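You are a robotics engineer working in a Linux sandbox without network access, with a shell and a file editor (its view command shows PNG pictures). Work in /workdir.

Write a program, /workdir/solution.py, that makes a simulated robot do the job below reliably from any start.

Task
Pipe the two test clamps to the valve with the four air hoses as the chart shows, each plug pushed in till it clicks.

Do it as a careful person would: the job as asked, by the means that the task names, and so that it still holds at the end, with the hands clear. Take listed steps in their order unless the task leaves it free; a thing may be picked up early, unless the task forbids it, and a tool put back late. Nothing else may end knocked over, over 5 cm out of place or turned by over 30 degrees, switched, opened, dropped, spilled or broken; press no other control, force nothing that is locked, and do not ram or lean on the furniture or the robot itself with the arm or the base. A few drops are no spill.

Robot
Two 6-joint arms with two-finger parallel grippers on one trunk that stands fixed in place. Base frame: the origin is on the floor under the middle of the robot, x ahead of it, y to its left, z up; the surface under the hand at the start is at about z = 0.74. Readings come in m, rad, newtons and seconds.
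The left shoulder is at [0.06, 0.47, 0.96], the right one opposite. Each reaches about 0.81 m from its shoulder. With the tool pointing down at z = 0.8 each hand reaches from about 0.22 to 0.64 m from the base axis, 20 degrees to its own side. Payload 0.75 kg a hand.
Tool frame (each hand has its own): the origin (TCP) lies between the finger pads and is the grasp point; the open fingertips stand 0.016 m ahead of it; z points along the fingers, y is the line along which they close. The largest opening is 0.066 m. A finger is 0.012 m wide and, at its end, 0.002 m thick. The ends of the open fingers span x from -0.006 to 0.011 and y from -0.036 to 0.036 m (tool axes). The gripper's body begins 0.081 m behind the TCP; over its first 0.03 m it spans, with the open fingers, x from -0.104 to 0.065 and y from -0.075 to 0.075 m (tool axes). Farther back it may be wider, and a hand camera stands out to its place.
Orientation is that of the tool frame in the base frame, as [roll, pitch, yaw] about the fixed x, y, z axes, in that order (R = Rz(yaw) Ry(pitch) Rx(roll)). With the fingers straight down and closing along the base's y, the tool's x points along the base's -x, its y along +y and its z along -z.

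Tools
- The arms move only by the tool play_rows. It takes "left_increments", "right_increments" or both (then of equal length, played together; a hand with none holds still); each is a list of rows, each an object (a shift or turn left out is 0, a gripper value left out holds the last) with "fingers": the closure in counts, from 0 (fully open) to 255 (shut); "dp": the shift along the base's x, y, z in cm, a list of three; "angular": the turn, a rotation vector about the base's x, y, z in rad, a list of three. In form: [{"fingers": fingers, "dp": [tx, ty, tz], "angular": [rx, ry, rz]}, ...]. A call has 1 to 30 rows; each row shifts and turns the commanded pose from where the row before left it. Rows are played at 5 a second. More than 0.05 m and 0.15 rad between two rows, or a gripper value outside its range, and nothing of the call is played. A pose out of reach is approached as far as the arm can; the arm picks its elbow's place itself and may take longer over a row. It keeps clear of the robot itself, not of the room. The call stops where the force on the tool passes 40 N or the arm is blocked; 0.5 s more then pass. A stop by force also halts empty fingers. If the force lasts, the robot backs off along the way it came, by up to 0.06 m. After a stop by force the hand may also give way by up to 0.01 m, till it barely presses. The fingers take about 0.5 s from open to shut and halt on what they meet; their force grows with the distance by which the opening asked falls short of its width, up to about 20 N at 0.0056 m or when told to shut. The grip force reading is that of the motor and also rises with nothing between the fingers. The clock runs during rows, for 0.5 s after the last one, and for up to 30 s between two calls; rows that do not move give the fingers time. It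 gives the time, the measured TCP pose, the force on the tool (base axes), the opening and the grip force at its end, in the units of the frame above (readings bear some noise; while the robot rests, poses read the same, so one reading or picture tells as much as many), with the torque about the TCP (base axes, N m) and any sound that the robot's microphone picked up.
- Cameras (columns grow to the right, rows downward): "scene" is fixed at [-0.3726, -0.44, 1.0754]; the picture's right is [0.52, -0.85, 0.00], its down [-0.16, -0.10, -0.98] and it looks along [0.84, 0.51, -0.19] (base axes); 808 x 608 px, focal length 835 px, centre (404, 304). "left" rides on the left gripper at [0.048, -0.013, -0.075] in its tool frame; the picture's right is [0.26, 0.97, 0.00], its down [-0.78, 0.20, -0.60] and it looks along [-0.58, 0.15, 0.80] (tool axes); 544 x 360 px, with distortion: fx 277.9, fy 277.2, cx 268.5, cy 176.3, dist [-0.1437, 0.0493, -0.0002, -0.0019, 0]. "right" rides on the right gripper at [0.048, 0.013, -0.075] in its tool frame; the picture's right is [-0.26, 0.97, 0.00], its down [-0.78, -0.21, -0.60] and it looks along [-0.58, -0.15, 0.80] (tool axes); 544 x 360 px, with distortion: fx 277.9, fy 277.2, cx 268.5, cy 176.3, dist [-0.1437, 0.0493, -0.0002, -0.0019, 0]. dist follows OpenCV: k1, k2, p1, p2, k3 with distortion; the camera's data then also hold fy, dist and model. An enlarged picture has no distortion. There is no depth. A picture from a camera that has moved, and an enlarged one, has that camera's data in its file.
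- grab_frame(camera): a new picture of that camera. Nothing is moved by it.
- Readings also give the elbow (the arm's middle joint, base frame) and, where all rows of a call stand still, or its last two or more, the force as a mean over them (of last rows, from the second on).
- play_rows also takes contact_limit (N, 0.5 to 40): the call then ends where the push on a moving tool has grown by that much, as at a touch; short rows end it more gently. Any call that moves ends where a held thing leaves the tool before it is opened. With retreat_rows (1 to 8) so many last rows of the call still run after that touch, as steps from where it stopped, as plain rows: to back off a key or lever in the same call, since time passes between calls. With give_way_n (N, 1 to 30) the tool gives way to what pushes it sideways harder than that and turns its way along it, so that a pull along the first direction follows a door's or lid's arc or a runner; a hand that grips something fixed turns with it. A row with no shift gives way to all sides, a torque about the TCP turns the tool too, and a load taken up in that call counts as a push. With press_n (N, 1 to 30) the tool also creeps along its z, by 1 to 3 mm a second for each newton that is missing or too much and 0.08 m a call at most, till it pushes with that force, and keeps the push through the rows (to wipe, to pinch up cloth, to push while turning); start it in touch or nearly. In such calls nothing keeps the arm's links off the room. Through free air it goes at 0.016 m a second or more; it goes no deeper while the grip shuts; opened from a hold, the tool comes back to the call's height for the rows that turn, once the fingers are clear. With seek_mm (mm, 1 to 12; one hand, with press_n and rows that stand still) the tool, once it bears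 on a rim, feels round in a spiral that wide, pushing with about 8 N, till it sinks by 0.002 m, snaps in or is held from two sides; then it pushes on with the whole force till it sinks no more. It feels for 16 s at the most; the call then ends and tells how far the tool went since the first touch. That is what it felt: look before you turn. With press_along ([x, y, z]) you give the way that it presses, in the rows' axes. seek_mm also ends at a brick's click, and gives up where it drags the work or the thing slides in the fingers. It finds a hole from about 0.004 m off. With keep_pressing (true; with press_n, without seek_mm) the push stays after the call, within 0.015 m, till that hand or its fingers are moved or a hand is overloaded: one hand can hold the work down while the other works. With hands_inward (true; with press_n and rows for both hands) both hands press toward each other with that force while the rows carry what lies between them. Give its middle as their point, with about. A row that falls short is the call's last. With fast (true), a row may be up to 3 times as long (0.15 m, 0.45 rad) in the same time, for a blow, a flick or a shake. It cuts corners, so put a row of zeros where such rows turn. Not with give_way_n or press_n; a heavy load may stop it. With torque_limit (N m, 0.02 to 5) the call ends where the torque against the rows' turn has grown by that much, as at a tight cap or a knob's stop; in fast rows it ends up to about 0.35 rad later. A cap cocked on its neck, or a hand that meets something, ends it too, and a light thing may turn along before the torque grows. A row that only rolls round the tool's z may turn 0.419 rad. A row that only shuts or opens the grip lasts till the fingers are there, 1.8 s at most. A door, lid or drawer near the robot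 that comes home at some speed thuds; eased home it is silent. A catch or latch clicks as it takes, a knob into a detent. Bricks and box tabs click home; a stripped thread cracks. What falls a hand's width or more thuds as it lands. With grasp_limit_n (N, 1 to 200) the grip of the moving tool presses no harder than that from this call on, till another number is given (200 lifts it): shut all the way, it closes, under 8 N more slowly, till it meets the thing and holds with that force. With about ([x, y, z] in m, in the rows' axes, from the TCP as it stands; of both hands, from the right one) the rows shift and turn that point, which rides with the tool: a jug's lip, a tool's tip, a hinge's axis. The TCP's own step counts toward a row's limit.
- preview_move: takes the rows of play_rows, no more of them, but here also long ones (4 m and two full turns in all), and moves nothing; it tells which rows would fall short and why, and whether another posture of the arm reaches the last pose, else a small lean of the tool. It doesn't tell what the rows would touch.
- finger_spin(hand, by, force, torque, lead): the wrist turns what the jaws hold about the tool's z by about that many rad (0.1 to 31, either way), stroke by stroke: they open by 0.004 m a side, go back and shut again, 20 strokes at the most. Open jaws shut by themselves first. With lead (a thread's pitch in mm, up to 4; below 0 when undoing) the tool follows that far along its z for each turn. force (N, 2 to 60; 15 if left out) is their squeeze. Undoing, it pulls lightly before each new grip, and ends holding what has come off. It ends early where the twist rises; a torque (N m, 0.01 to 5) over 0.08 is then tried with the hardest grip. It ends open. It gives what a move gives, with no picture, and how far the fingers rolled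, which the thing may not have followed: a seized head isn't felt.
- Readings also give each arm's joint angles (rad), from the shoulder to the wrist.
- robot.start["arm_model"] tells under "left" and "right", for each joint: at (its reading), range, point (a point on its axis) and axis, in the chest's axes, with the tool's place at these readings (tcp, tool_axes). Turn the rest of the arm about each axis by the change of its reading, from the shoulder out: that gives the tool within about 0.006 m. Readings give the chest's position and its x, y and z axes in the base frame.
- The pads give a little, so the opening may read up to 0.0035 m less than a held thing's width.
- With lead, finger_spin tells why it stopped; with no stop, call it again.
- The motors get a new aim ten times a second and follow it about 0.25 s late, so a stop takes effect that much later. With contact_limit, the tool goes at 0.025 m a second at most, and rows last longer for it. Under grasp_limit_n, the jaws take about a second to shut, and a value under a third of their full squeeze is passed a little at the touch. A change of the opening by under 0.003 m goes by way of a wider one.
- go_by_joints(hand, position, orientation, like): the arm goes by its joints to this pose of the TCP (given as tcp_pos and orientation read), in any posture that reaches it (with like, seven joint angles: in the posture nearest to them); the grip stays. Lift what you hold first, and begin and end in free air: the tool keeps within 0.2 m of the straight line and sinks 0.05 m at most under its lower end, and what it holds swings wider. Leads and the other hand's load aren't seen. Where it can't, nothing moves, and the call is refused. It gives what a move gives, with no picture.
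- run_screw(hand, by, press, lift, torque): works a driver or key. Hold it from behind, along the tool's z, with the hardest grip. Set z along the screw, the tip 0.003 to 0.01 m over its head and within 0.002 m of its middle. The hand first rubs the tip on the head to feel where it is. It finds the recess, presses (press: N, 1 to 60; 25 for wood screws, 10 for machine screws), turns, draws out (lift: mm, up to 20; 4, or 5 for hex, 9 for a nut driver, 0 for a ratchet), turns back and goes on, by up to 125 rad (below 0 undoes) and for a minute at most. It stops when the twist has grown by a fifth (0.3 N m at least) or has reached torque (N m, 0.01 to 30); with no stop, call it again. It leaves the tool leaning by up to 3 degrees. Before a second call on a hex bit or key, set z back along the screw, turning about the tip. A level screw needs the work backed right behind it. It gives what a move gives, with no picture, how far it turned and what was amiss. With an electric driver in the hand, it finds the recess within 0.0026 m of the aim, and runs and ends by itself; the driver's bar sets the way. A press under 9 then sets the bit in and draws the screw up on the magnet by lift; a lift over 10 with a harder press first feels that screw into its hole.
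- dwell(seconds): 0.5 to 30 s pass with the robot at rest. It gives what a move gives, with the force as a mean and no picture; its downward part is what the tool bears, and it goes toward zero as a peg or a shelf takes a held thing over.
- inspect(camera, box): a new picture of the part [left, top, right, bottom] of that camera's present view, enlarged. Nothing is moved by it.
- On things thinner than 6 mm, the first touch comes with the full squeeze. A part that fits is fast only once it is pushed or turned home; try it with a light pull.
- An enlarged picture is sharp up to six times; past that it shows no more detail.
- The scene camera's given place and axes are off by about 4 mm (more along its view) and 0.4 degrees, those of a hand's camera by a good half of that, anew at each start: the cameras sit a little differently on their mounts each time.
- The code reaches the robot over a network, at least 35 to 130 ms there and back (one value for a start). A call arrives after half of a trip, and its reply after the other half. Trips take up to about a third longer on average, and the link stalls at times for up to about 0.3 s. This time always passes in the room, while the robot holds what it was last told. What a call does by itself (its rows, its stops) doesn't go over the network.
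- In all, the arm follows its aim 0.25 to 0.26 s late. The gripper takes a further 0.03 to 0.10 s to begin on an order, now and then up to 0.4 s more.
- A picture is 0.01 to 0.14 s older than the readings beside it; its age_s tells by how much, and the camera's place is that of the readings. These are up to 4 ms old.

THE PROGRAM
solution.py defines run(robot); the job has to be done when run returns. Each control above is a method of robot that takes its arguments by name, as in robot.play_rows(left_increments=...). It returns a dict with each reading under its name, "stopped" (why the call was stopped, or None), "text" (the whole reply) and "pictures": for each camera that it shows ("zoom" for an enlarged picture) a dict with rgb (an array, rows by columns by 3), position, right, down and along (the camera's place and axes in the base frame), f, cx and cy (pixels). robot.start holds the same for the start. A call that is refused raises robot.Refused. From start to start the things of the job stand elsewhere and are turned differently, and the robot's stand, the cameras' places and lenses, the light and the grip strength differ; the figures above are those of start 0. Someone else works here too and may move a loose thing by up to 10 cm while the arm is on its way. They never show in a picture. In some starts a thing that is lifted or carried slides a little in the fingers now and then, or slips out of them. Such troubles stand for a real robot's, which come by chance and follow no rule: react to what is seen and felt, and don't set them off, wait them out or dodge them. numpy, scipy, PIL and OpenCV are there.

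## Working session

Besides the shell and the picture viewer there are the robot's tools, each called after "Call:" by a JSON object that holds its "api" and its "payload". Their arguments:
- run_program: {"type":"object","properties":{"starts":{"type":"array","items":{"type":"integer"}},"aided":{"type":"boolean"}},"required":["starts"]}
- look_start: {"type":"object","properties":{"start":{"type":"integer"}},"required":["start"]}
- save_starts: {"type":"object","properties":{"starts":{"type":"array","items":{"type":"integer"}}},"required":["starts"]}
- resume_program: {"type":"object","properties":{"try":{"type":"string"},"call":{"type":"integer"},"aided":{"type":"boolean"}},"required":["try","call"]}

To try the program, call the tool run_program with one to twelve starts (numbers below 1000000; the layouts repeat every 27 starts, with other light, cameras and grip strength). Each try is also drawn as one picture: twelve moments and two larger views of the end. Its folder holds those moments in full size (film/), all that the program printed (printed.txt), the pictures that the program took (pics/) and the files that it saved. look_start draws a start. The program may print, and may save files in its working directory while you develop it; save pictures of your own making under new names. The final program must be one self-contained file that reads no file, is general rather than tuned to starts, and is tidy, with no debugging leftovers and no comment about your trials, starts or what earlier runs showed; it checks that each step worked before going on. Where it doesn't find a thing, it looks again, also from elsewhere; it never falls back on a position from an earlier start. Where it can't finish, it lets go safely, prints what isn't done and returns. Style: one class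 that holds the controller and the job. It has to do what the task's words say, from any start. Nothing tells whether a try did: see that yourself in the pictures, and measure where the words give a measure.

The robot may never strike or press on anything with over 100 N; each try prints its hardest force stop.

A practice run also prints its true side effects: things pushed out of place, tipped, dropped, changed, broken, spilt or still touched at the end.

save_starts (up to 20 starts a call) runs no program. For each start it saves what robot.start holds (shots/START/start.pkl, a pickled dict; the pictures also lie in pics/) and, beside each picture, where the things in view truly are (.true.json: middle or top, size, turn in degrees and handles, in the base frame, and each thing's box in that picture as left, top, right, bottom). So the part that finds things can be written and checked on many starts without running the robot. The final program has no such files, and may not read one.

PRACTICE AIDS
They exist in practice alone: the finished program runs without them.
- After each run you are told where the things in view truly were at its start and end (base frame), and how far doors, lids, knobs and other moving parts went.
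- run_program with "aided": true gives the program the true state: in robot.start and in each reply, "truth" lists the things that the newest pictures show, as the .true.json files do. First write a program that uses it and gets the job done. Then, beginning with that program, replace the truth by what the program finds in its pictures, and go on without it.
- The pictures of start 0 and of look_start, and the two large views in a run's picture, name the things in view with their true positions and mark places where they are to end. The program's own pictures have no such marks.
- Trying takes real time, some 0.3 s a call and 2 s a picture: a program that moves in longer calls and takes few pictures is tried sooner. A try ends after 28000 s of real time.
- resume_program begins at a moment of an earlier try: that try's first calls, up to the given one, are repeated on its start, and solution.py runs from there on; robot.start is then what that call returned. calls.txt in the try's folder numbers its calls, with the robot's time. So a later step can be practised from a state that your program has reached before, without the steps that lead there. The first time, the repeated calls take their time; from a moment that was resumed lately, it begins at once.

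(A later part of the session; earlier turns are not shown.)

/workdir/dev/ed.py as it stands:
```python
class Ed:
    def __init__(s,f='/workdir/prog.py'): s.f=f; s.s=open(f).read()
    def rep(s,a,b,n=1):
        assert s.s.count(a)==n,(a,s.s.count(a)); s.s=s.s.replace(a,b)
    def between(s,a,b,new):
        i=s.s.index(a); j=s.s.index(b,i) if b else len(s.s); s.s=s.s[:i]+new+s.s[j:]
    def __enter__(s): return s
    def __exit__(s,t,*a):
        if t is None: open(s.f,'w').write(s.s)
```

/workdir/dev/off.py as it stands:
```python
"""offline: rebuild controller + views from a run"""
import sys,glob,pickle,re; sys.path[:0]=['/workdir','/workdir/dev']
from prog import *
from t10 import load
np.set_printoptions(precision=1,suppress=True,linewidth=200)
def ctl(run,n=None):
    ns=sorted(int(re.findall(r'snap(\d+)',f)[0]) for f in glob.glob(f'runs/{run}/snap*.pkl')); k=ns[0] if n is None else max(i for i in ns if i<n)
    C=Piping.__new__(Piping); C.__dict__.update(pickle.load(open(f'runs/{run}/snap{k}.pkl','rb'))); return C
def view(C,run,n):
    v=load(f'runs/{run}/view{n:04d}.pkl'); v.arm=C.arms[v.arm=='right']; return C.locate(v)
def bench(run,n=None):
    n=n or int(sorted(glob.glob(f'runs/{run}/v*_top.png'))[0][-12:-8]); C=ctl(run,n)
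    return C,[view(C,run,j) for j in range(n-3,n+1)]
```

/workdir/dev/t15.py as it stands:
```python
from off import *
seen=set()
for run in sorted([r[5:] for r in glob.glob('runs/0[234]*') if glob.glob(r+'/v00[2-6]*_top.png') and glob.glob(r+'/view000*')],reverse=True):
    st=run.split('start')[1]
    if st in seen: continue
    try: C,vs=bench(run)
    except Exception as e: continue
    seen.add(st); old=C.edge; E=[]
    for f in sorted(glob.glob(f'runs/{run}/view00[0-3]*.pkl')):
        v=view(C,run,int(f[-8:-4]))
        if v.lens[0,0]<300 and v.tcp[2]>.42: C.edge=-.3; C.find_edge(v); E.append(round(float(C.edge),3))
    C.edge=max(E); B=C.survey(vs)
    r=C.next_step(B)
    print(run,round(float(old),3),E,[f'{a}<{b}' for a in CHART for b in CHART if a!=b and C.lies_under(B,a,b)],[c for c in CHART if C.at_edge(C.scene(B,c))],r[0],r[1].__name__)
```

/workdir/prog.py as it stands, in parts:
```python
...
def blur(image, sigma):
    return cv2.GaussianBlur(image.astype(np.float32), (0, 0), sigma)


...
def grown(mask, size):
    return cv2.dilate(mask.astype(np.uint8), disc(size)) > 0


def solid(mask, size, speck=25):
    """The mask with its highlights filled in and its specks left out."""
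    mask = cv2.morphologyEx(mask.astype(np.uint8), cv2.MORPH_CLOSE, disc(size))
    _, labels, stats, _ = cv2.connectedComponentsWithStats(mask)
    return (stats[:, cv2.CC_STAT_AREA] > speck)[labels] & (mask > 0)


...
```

View /workdir/tmp/p1.png

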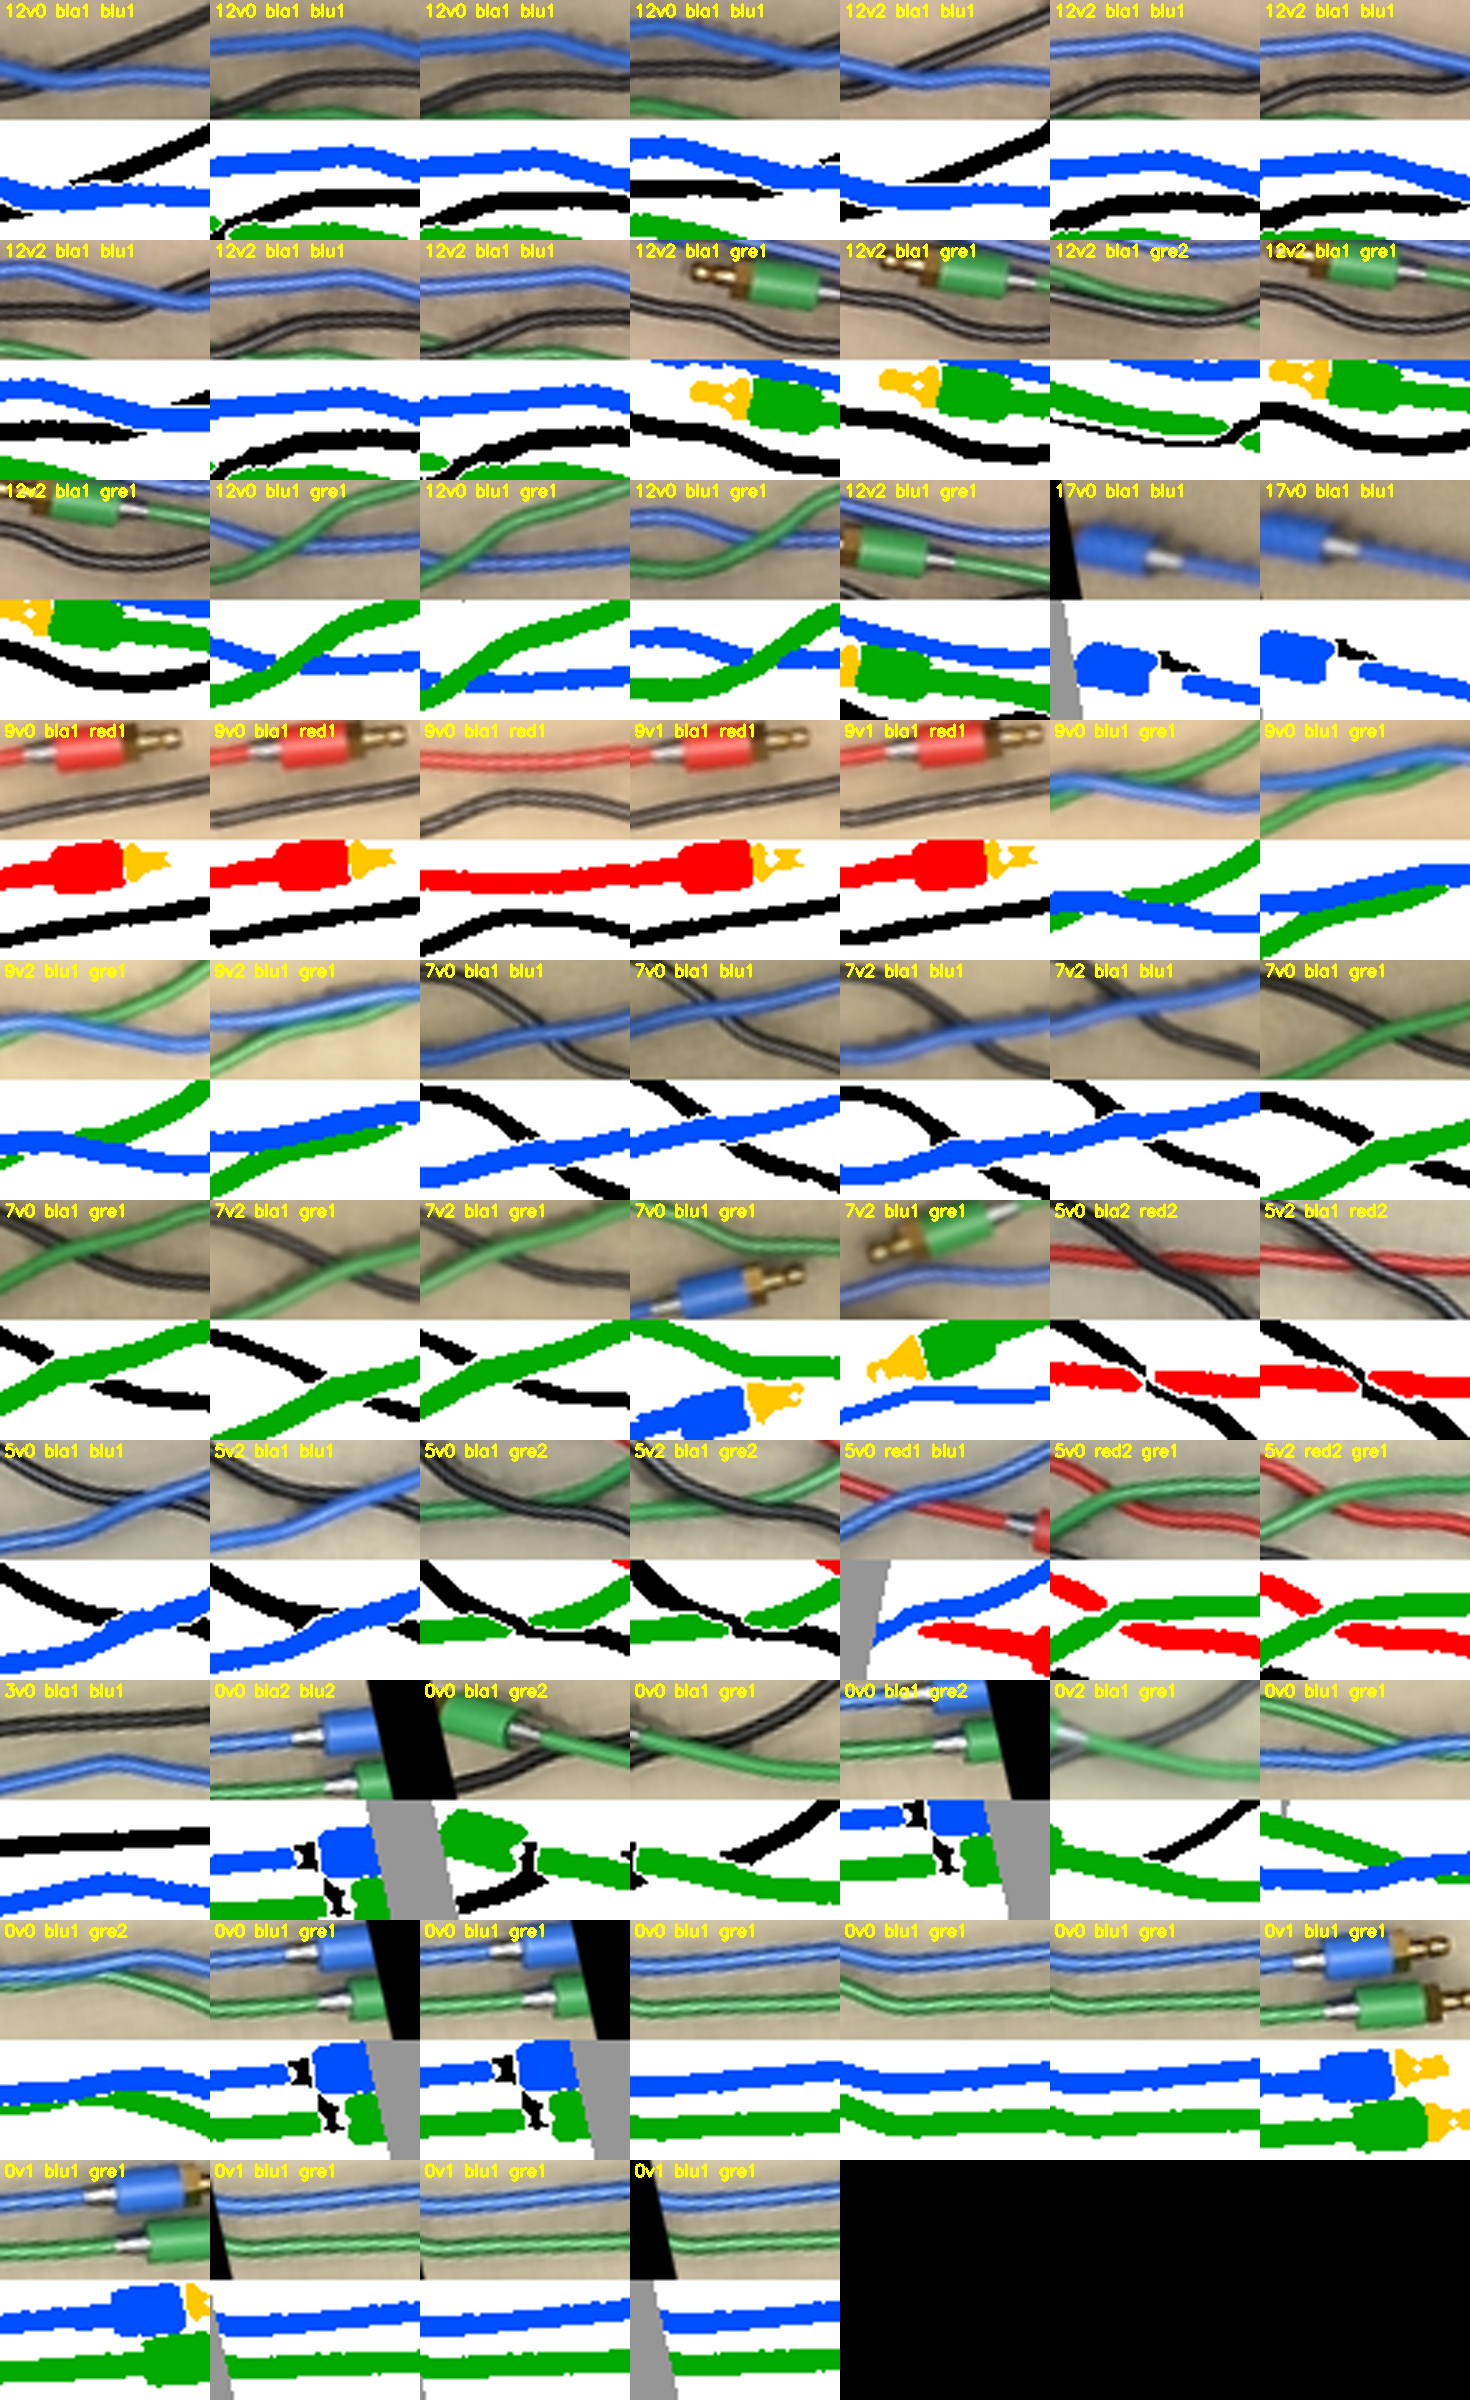

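```bash
cd /workdir/dev; cat > e6.py <<'E'
from ed import Ed
with Ed() as e:
    e.between("    @staticmethod\n    def lies_under","    @staticmethod\n    def loose_end",'''    @staticmethod
    def lies_under(bench, colour, other):
        """Whether a picture shows a gap in one hose that the other one fills."""
        for view in bench.views:
            labels, count = ndimage.label(view.masks[colour], np.ones((3, 3)))
            ferrules = grown(blur(view.masks[colour], 4.5) > 0.62, 25)
            cover = grown(solid(view.masks[other], 1, 100), 5 if other == "black" else 1)
            for a, b in combinations([np.argwhere(labels == index + 1) for index in range(count)], 2):
                distances, nearest = cKDTree(a).query(b)
                end = distances.argmin()
                gap = tuple(np.rint(np.linspace(b[end], a[nearest[end]], 11)).astype(int).T)
                if distances[end] < 70 and cover[gap].mean() > 0.5 and not ferrules[gap].all():
                    return True
        return False

''')
E
python3 e6.py; cd ..; python3 dev/t15.py
```

```text
048_start17 -0.254 [-0.255, -0.253] [] ['red'] black shift
048_start15 -0.248 [-0.255, -0.247] ['black<red', 'black<green', 'blue<black'] ['red'] red plug_in
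048_start12 -0.209 [-0.246, -0.253] ['black<blue', 'blue<green', 'green<black'] ['red'] red shift
048_start11 -0.253 [-0.254, -0.251] [] ['red', 'green'] black shift
048_start1 -0.252 [-0.254, -0.254] [] [] green shift
035_start9 -0.252 [-0.25, -0.251] ['green<blue'] ['red'] red plug_in
035_start7 -0.245 [-0.244, -0.255] ['black<blue', 'black<green'] ['red'] red plug_in
035_start6 -0.254 [-0.252, -0.252] ['blue<black'] ['red'] red plug_in
035_start5 -0.245 [-0.25, -0.247] ['black<blue', 'red<black', 'green<black'] ['black', 'green'] blue shift
035_start2 -0.25 [-0.253, -0.248] [] ['red'] red plug_in
030_start8 -0.25 [-0.247, -0.255] [] ['red'] black shift
030_start4 -0.249 [-0.249, -0.247] [] [] black shift
030_start3 -0.247 [-0.246, -0.257] [] ['red'] red plug_in
025_start0 -0.255 [-0.252, -0.258] ['black<green', 'green<blue'] ['red'] red plug_in
```

```bash
cd /workdir && ls && wc -l prog.py && sed -n 1,330p prog.py
```

```text
__pycache__
dev
pics
prog.py
runs
shots
solution.py
src
start0
tmp
1119 prog.py
"""Pipes the two test clamps to the valve with the four air hoses.

Lengths are in metres. All places are in the rig's frame: its origin is on the bench under the
middle of the row of ports, x goes into the ports, y to the left and z up. A pose is
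[x, y, z, heading, tilt, roll], the angles in degrees; a held plug points along the heading.
"""
from itertools import combinations, product
from types import SimpleNamespace

import cv2
import numpy as np
from scipy import ndimage
from scipy.optimize import least_squares
from scipy.spatial import cKDTree
from scipy.spatial.transform import Rotation

# The chart: each hose's port on the valve and on its clamp, the inner loops first.
CHART = {"black": ("B1", "SILL OPEN"), "red": ("B2", "BELT SHUT"),
         "blue": ("A1", "SILL SHUT"), "green": ("A2", "BELT OPEN")}
# Hues as seen against the bench: the direction in log-chroma and the strength at which they begin.
HUES = {"red": (3, 0.18), "brass": (-72, 0.06), "green": (-157, 0.08), "blue": (132, 0.17)}

# The rig: its ports, and its blocks as (front, y, half width, height).
PORTS = {name: np.array([0, y, 0.040]) for name, y in [
    ("SILL SHUT", 0.255), ("SILL OPEN", 0.195), ("A1", 0.075), ("B1", 0.025),
    ("A2", -0.025), ("B2", -0.075), ("BELT SHUT", -0.195), ("BELT OPEN", -0.255)]}
ROW = np.array(list(PORTS.values()))
BLOCKS = [(0, 0, 0.1, 0.075), (0.005, 0.05, 0.015, 0.1), (0, 0.225, 0.055, 0.075),
          (0.035, 0.225, 0.035, 0.135), (0.015, 0.15, 0.15, 0.012)]
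PORT_RADIUS, PORT_BORE = 0.0097, 0.0053
BENCH_HEIGHT, BENCH_END = 0.74, 0.65
STAND_FRONT, STAND_HEIGHT = 0.2, 0.09
GRID = np.stack(np.meshgrid(np.arange(-0.32, 0.1, 0.001), np.arange(-0.62, 0.62, 0.001),
                            [0.005], indexing="ij"), -1)[:, :, 0].astype(np.float32)

# A plug, from the middle of its sleeve towards its tip: (material, [(length, radius), ...]).
PLUG = [("other", [(-0.04, 0.0033), (-0.0205, 0.0033)]),
        ("other", [(-0.0205, 0.0037), (-0.011, 0.0055)]),
        ("sleeve", [(-0.011, 0.0066), (-0.0102, 0.0074), (0.0102, 0.0074), (0.011, 0.0068)]),
        ("brass", [(0.011, 0.007), (0.0175, 0.007)]),
        ("brass", [(0.0175, 0.0035), (0.0285, 0.0035), (0.031, 0.0025), (0.032, 0.0005)])]
MATERIALS = ["other", "sleeve", "brass"]
EDGE_NOISE = 1.0
ENTERED, SEATED, PLUG_END = 0.004, 0.0145, 0.035
NOSE, SLEEVE_RADIUS = 0.032, 0.0075
HOSE_RADIUS, HOSE_LENGTH, BEND_RADIUS = 0.0033, 0.465, 0.115

# The arm: the half width of each joint's friction band (rad) and its stiffness (N m/rad).
JOINTS = [0, 1, 3, 4, 5, 6]
PLAY = np.array([0.002, 0.019, 0.008, 0, 0, 0])
STIFFNESS = np.array([140, 320, 290, 76, 220, 200])
MOST_SAG = 0.08
WRIST, REACH, FULL_REACH = 0.2, 0.575, 0.595
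FINGERS_DOWN = np.diag([-1.0, 1.0, -1.0])
FINGERTIP, FINGER_SLOPE, FULL_OPENING = 0.016, 0.35, 0.066
GRIPPER = np.array(
    [(x * (0.006 + FINGER_SLOPE * d), y * (0.014 + 0.5 * d), FINGERTIP - d)
     for d in np.arange(0.004, 0.07, 0.008) for x in (-1, 0, 1) for y in (-1, 1)]
    + [(x * (0.035 - abs(y) / 5), y, -0.08) for x in np.linspace(-1, 1, 5) for y in np.linspace(-0.075, 0.075, 11)]
    + [(x, y, z) for x, z in ((0.065, -0.07), (-0.06, -0.1), (-0.104, -0.1)) for y in (-0.02, 0, 0.02)])
FINGER_END = np.array([(0.002 + x * (0.006 + 0.24 * d), y * (0.002 + 0.38 * d), FINGERTIP - d)
                       for d in (0, 0.012) for x in (-1, 1) for y in (0, 1)])
TILT = 25

# Poses of the left hand (mirrored for the right one) and the picture rows that are enlarged.
BARE_VIEWS = np.array([[-0.14, 0.48, 0.2, 0, 0, 0], [-0.08, 0.42, 0.2, 0, 0, 0]])
ROW_VIEW = np.array([-0.22, 0.10, 0.29, -15, 35, 0])
PORT_VIEWS = np.array([[-0.16, 0.26, 0.19, 0, 20, 0], [-0.15, 0.06, 0.15, 0, 20, 0],
                       [-0.16, 0.10, 0.19, 35, 15, 0], [-0.15, 0.30, 0.17, -50, 15, 0]])
WATCH = np.array([-0.09, 0.25, 0.49, 90, -35, -5])
ELSEWHERE = np.array([[0, 0, 0, 0, 0, 0], [0.02, 0.05, 0, 0, 0, 0], [-0.04, -0.03, 0, 0, 0, 0]])
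LOOKOUT = np.array([-0.2, 0.2, 0.45, 90, -52, 0])
DRAWING = np.array([[-0.1, 0.5, 0.08, 90, 30, 0], [-0.09, 0.6, 0.22, 90, 50, 0], [-0.07, 0.6, 0.38, 90, 62, 0]])
HANGING = np.array([-0.04, 0.45, 0.5, 90, 55, 0])
LAYING = np.array([[-0.03, 0.38, 0.5, -88, 42, 0], [-0.035, 0.32, 0.45, -88, 42, 0], [-0.045, 0.19, 0.36, -88, 35, 0],
                   [-0.055, 0.08, 0.24, -88, 30, 0], [-0.065, 0.01, 0.14, -88, TILT, 0], [-0.075, 0, 0.06, -85, TILT, 0]])
SET_ASIDE = np.array([-0.07, 0, 0.018, -20, TILT, 0])
WHOLE, HALVES, HOVER, SLIT = (0, 360), [(0, 205), (155, 360)], (0, 180), (100, 250)
# Where the plug is aimed, push after push, from where the port is seen (to the arm's side, up).
AIMS = np.array([[0, 0, 0], [0, 0, 1.5], [0, -1.2, -0.7], [0, 1.2, -0.7]]) / 1000
ROUNDS = 30


def turn(vector):
    return Rotation.from_rotvec(vector).as_matrix()


def turn_between(a, b):
    return Rotation.from_matrix(b @ a.T).as_rotvec()


def tool_axes(pose):
    heading, tilt, roll = np.asarray(pose, float)[..., 3:].T
    angles = np.stack([heading, roll, -tilt], -1)
    return Rotation.from_euler("ZXY", angles, degrees=True).as_matrix() @ FINGERS_DOWN


def shifted(pose, shift):
    return np.concatenate([pose[..., :3] + shift, pose[..., 3:]], -1)


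def drawn_back(pose, distance):
    return shifted(pose, -distance * tool_axes(pose)[..., 2])


def wrap(angle, about=0):
    return (angle - about + 180) % 360 - 180 + about


def along(heading):
    return np.stack([np.cos(np.radians(heading)), np.sin(np.radians(heading))], -1)


def heading_of(vector):
    return np.degrees(np.arctan2(vector[..., 1], vector[..., 0]))


def length(vector):
    return np.linalg.norm(vector, axis=-1)


def sample(image, points):
    """The values of a top-view image at these places."""
    cells = np.rint((points[..., :2] - GRID[0, 0, :2]) * 1000).astype(int)
    cells = np.clip(cells, 0, np.array(image.shape) - 1)
    return image[cells[..., 0], cells[..., 1]]


def blur(image, sigma):
    return cv2.GaussianBlur(image.astype(np.float32), (0, 0), sigma)


def shade(tint, name):
    """How clearly (0 to 1) each log-chroma value has the named hue."""
    direction, faint = HUES[name]
    tint = tint * np.exp(-1j * np.radians(direction))
    return np.clip((tint.real - abs(tint.imag) - faint) / 0.24, 0, 1).astype(np.float32)


def greyness(tint):
    """How clearly (0 to 1) each log-chroma value is neutral, unlike a shadow on the bench."""
    tint = blur(tint.real, 1) + 1j * blur(tint.imag, 1)
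    return np.clip(1.9 - abs(tint - (-0.04 + 0.12j)) / 0.09, 0, 1)


def disc(size):
    return cv2.getStructuringElement(cv2.MORPH_ELLIPSE, (size, size))


def grown(mask, size):
    return cv2.dilate(mask.astype(np.uint8), disc(size)) > 0


def solid(mask, size, speck=25):
    """The mask with its highlights filled in and its specks left out."""
    mask = cv2.morphologyEx(mask.astype(np.uint8), cv2.MORPH_CLOSE, disc(size))
    _, labels, stats, _ = cv2.connectedComponentsWithStats(mask)
    return (stats[:, cv2.CC_STAT_AREA] > speck)[labels] & (mask > 0)


def project(view, points):
    seen = (points - view.place) @ (view.axes @ view.lens.T)
    return seen[..., :2] / np.maximum(seen[..., 2:], 1e-3)


def rays(view, pixels):
    return np.insert(pixels, 2, 1, axis=-1) @ (view.axes @ np.linalg.inv(view.lens)).T


def unproject(view, pixels, height):
    ray = rays(view, pixels)
    return view.place + ray * (height - view.place[2]) / np.minimum(ray[..., 2:], -1e-3)


def past_fingers(view, ray, margin):
    """Which of these lines of sight pass over the fingertips or between the fingers."""
    x, y, z = np.moveaxis(ray @ view.tool, -1, 0)
    eye = view.arm.eye
    half_width = 0.006 + FINGER_SLOPE * (FINGERTIP - eye[2])
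    tip = (FINGERTIP - eye[2]) / np.maximum(z, 1e-6)
    enter = (eye[0] - half_width) / np.maximum(-x - FINGER_SLOPE * z, 1e-6)
    leave = np.minimum(tip, (eye[0] + half_width) / np.maximum(FINGER_SLOPE * z - x, 1e-6))
    widest = np.maximum(abs(eye[1] + enter * y), abs(eye[1] + leave * y))
    return (eye[0] + tip * x > 0.011 + margin) | (widest < view.gap / 2 - margin)


def plug_parts(centre, axis):
    """A plug as convex parts: (material, points)."""
    across = np.cross(axis, [0, 0, 1]) / np.hypot(axis[0], axis[1])
    rim = along(np.arange(0, 360, 15)) @ [across, np.cross(axis, across)]
    return [(material, np.concatenate([centre + s * axis + r * rim for s, r in rings]))
            for material, rings in PLUG]


def plug_axis(layout):
    """The direction of a held plug in the tool's frame."""
    tilt, skew = np.radians(layout[3:5])
    return np.array([-np.cos(tilt), skew, np.sin(tilt)])


def port_parts(centre):
    corners = np.insert(along(np.arange(30, 390, 60)), 0, 0, axis=1)
    return [("brass", centre + PORT_RADIUS * corners), ("other", centre + PORT_BORE * corners - [1e-4, 0, 0])]


def outline(view, parts):
    """Points on the visible borders of the materials, as blends of the parts' points.

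    Gives their blends, their outward normals in the picture and their materials.
    """
    pixels = project(view, np.concatenate([points for _, points in parts]))
    firsts = np.cumsum([0] + [len(points) for _, points in parts])
    drawing = np.zeros(view.light.shape, np.uint8)
    blends, normals, materials = [], [], []
    for index in np.argsort([-length(points.mean(0) - view.place) for _, points in parts]):
        material, own = MATERIALS.index(parts[index][0]), pixels[firsts[index]:firsts[index + 1]]
        hull = firsts[index] + cv2.convexHull(own.astype(np.float32), returnPoints=False).ravel()
        cv2.fillConvexPoly(drawing, np.rint(pixels[hull]).astype(np.int32), material)
        for a, b in zip(hull, np.roll(hull, -1)):
            side = pixels[b] - pixels[a]
            count = int(length(side) / 2) + 1
            for share, sign in product((np.arange(count) + 0.5) / count, (1, -1)):
                blends.append(np.bincount([a, b], [1 - share, share], len(pixels)))
                normals.append(sign * side[::-1] * [1, -1] / length(side))
    blends, normals = np.array(blends), np.array(normals)
    inside, outside = (ndimage.map_coordinates(drawing, (blends @ pixels + reach * normals).T[::-1], order=0, cval=9)
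                       for reach in (-2, 2))
    visible = (inside != outside) & (inside > 0) & (np.maximum(inside, outside) < 9)
    return blends[visible], normals[visible], inside[visible]


def fit_outline(view, maps, parts_of, x, expected, spread):
    """The parameters, near the expected ones, at which the parts' outlines lie on the materials' edges.

    Also gives the share of the outline that was found.
    """
    def pixels_of(x):
        return project(view, np.concatenate([points for _, points in parts_of(x)]))

    scale = view.lens[0, 0] / length(parts_of(x)[0][1].mean(0) - view.place)
    maps = np.stack([blur(maps[name], 0.7) for name in MATERIALS[1:]])
    for reach in scale * np.geomspace(0.004, 0.0005, 14):
        blends, normals, materials = outline(view, parts_of(x))
        points = blends @ pixels_of(x)
        offsets = np.linspace(-2, 2, 33) * reach
        columns, rows = np.moveaxis(points[:, None] + offsets[:, None] * normals[:, None], -1, 0)
        profiles = ndimage.map_coordinates(maps, [materials[:, None] - 1 + 0 * rows, rows, columns], order=1, mode="nearest")
        drops = np.maximum(-np.gradient(profiles, axis=1), 0) * np.exp(-(offsets / reach) ** 2 / 2)
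        misses = drops ** 2 @ offsets / ((drops ** 2).sum(1) + 1e-9)
        trust = np.clip(drops.sum(1) * 3 - 0.3, 0, 1) / (1 + (2 * misses / reach) ** 2)
        slopes = np.array([((blends @ pixels_of(x + step) - points) * normals).sum(1)
                           for step in np.diag(spread) / 100]) * 100
        weighted = slopes * trust / (EDGE_NOISE * reach) ** 2
        x = x + spread * np.linalg.solve(weighted @ slopes.T + np.eye(len(x)), weighted @ misses + (expected - x) / spread)
    return x, trust.mean()


class Piping:
    def __init__(self, robot):
        self.robot = robot
        self.reply = robot.start
        self.origin, self.frame = np.array([0.49, 0, BENCH_HEIGHT]), np.eye(3)
        self.arms = [self.make_arm("left", 1), self.make_arm("right", -1)]
        self.sightings = []
        self.edge = -0.3
        self.fitted = set()
        self.tries = dict.fromkeys(CHART, 0)
        self.tried_spots = []
        self.heard, self.popped, self.finished = "", False, False
        self.heights = self.obstacles()

    def obstacles(self, margin=0.004):
        """The height of the rig and its fitted plugs over each place on the bench."""
        blocks = [(front, side * y, half_width, height) for front, y, half_width, height in BLOCKS for side in (1, -1)]
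        blocks += [(-0.04, PORTS[name][1], SLEEVE_RADIUS, PORTS[name][2] + SLEEVE_RADIUS) for name in self.fitted]
        return np.max([(height + margin) * (GRID[..., 0] > front - margin) * (abs(GRID[..., 1] - y) < half_width + margin)
                       for front, y, half_width, height in blocks], axis=0)

    # ---- The arms ----

    def make_arm(self, name, side):
        model, camera = self.reply["arm_model"][name], self.reply["pictures"][name]
        chest = np.array(self.reply["chest position"])
        axes = np.array(model["axis"])[JOINTS]
        tcp, tool = self.reading(name)
        arm = SimpleNamespace(
            name=name, side=side, mirror=np.array([1, side, 1, side, 1, side]),
            rest=np.array(model["at"])[JOINTS], points=np.array(model["point"])[JOINTS] + chest,
            axes=axes / length(axes)[:, None], tcp=model["tcp"] + chest,
            tool=Rotation.from_matrix(np.transpose(model["tool_axes"])).as_matrix(),
            mount=(camera["position"] - tcp) @ tool,
            eye_axes=tool.T @ np.c_[camera["right"], camera["down"], camera["along"]],
            limits=(np.array(model["range"])[JOINTS] + [0.1, -0.1]).T,
            offset=np.zeros(6), sag=np.zeros(6), bench=0.07 - 0.17j,
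            bias=np.array([0, -0.0005 * side, 0.001]), put_down=None)
        self.read(arm)
        arm.aim, arm.eye = arm.q, arm.mount
        return arm

    def reading(self, name):
        turned = Rotation.from_euler("xyz", self.reply[name + "_orientation"])
        return np.array(self.reply[name + "_tcp_pos"]), turned.as_matrix()

    def read(self, arm):
        coarse = np.array(self.reply[arm.name + "_joint angles"])[JOINTS]
        arm.q = self.inverse(arm, *self.reading(arm.name), coarse)
        arm.gap = self.reply[arm.name + "_finger_gap"]
        arm.force = np.array(self.reply[arm.name + "_contact_force"]) @ self.frame

    @staticmethod
    def forward(arm, q):
        """The tool's place, axes and Jacobian in the base frame."""
        R, shift, axes, points = np.eye(3), np.zeros(3), [], []
        for axis, point, step in zip(arm.axes, arm.points, turn(arm.axes * (q - arm.rest)[:, None])):
            axes.append(R @ axis)
            points.append(R @ point + shift)
            shift = shift + R @ (point - step @ point)
            R = R @ step
        tcp = R @ arm.tcp + shift
        return tcp, R @ arm.tool, np.hstack([np.cross(axes, tcp - np.array(points)), axes]).T

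    def inverse(self, arm, tcp, tool, q):
        for _ in range(30):
            p, R, J = self.forward(arm, q)
            error = np.r_[tcp - p, turn_between(R, tool)]
            if abs(error).max() < 1e-6:
                break
            step = np.linalg.solve(J.T @ J + 1e-6 * np.eye(6), J.T @ error)
            q = q + step * min(1, 0.4 / abs(step).max())
        return q
```

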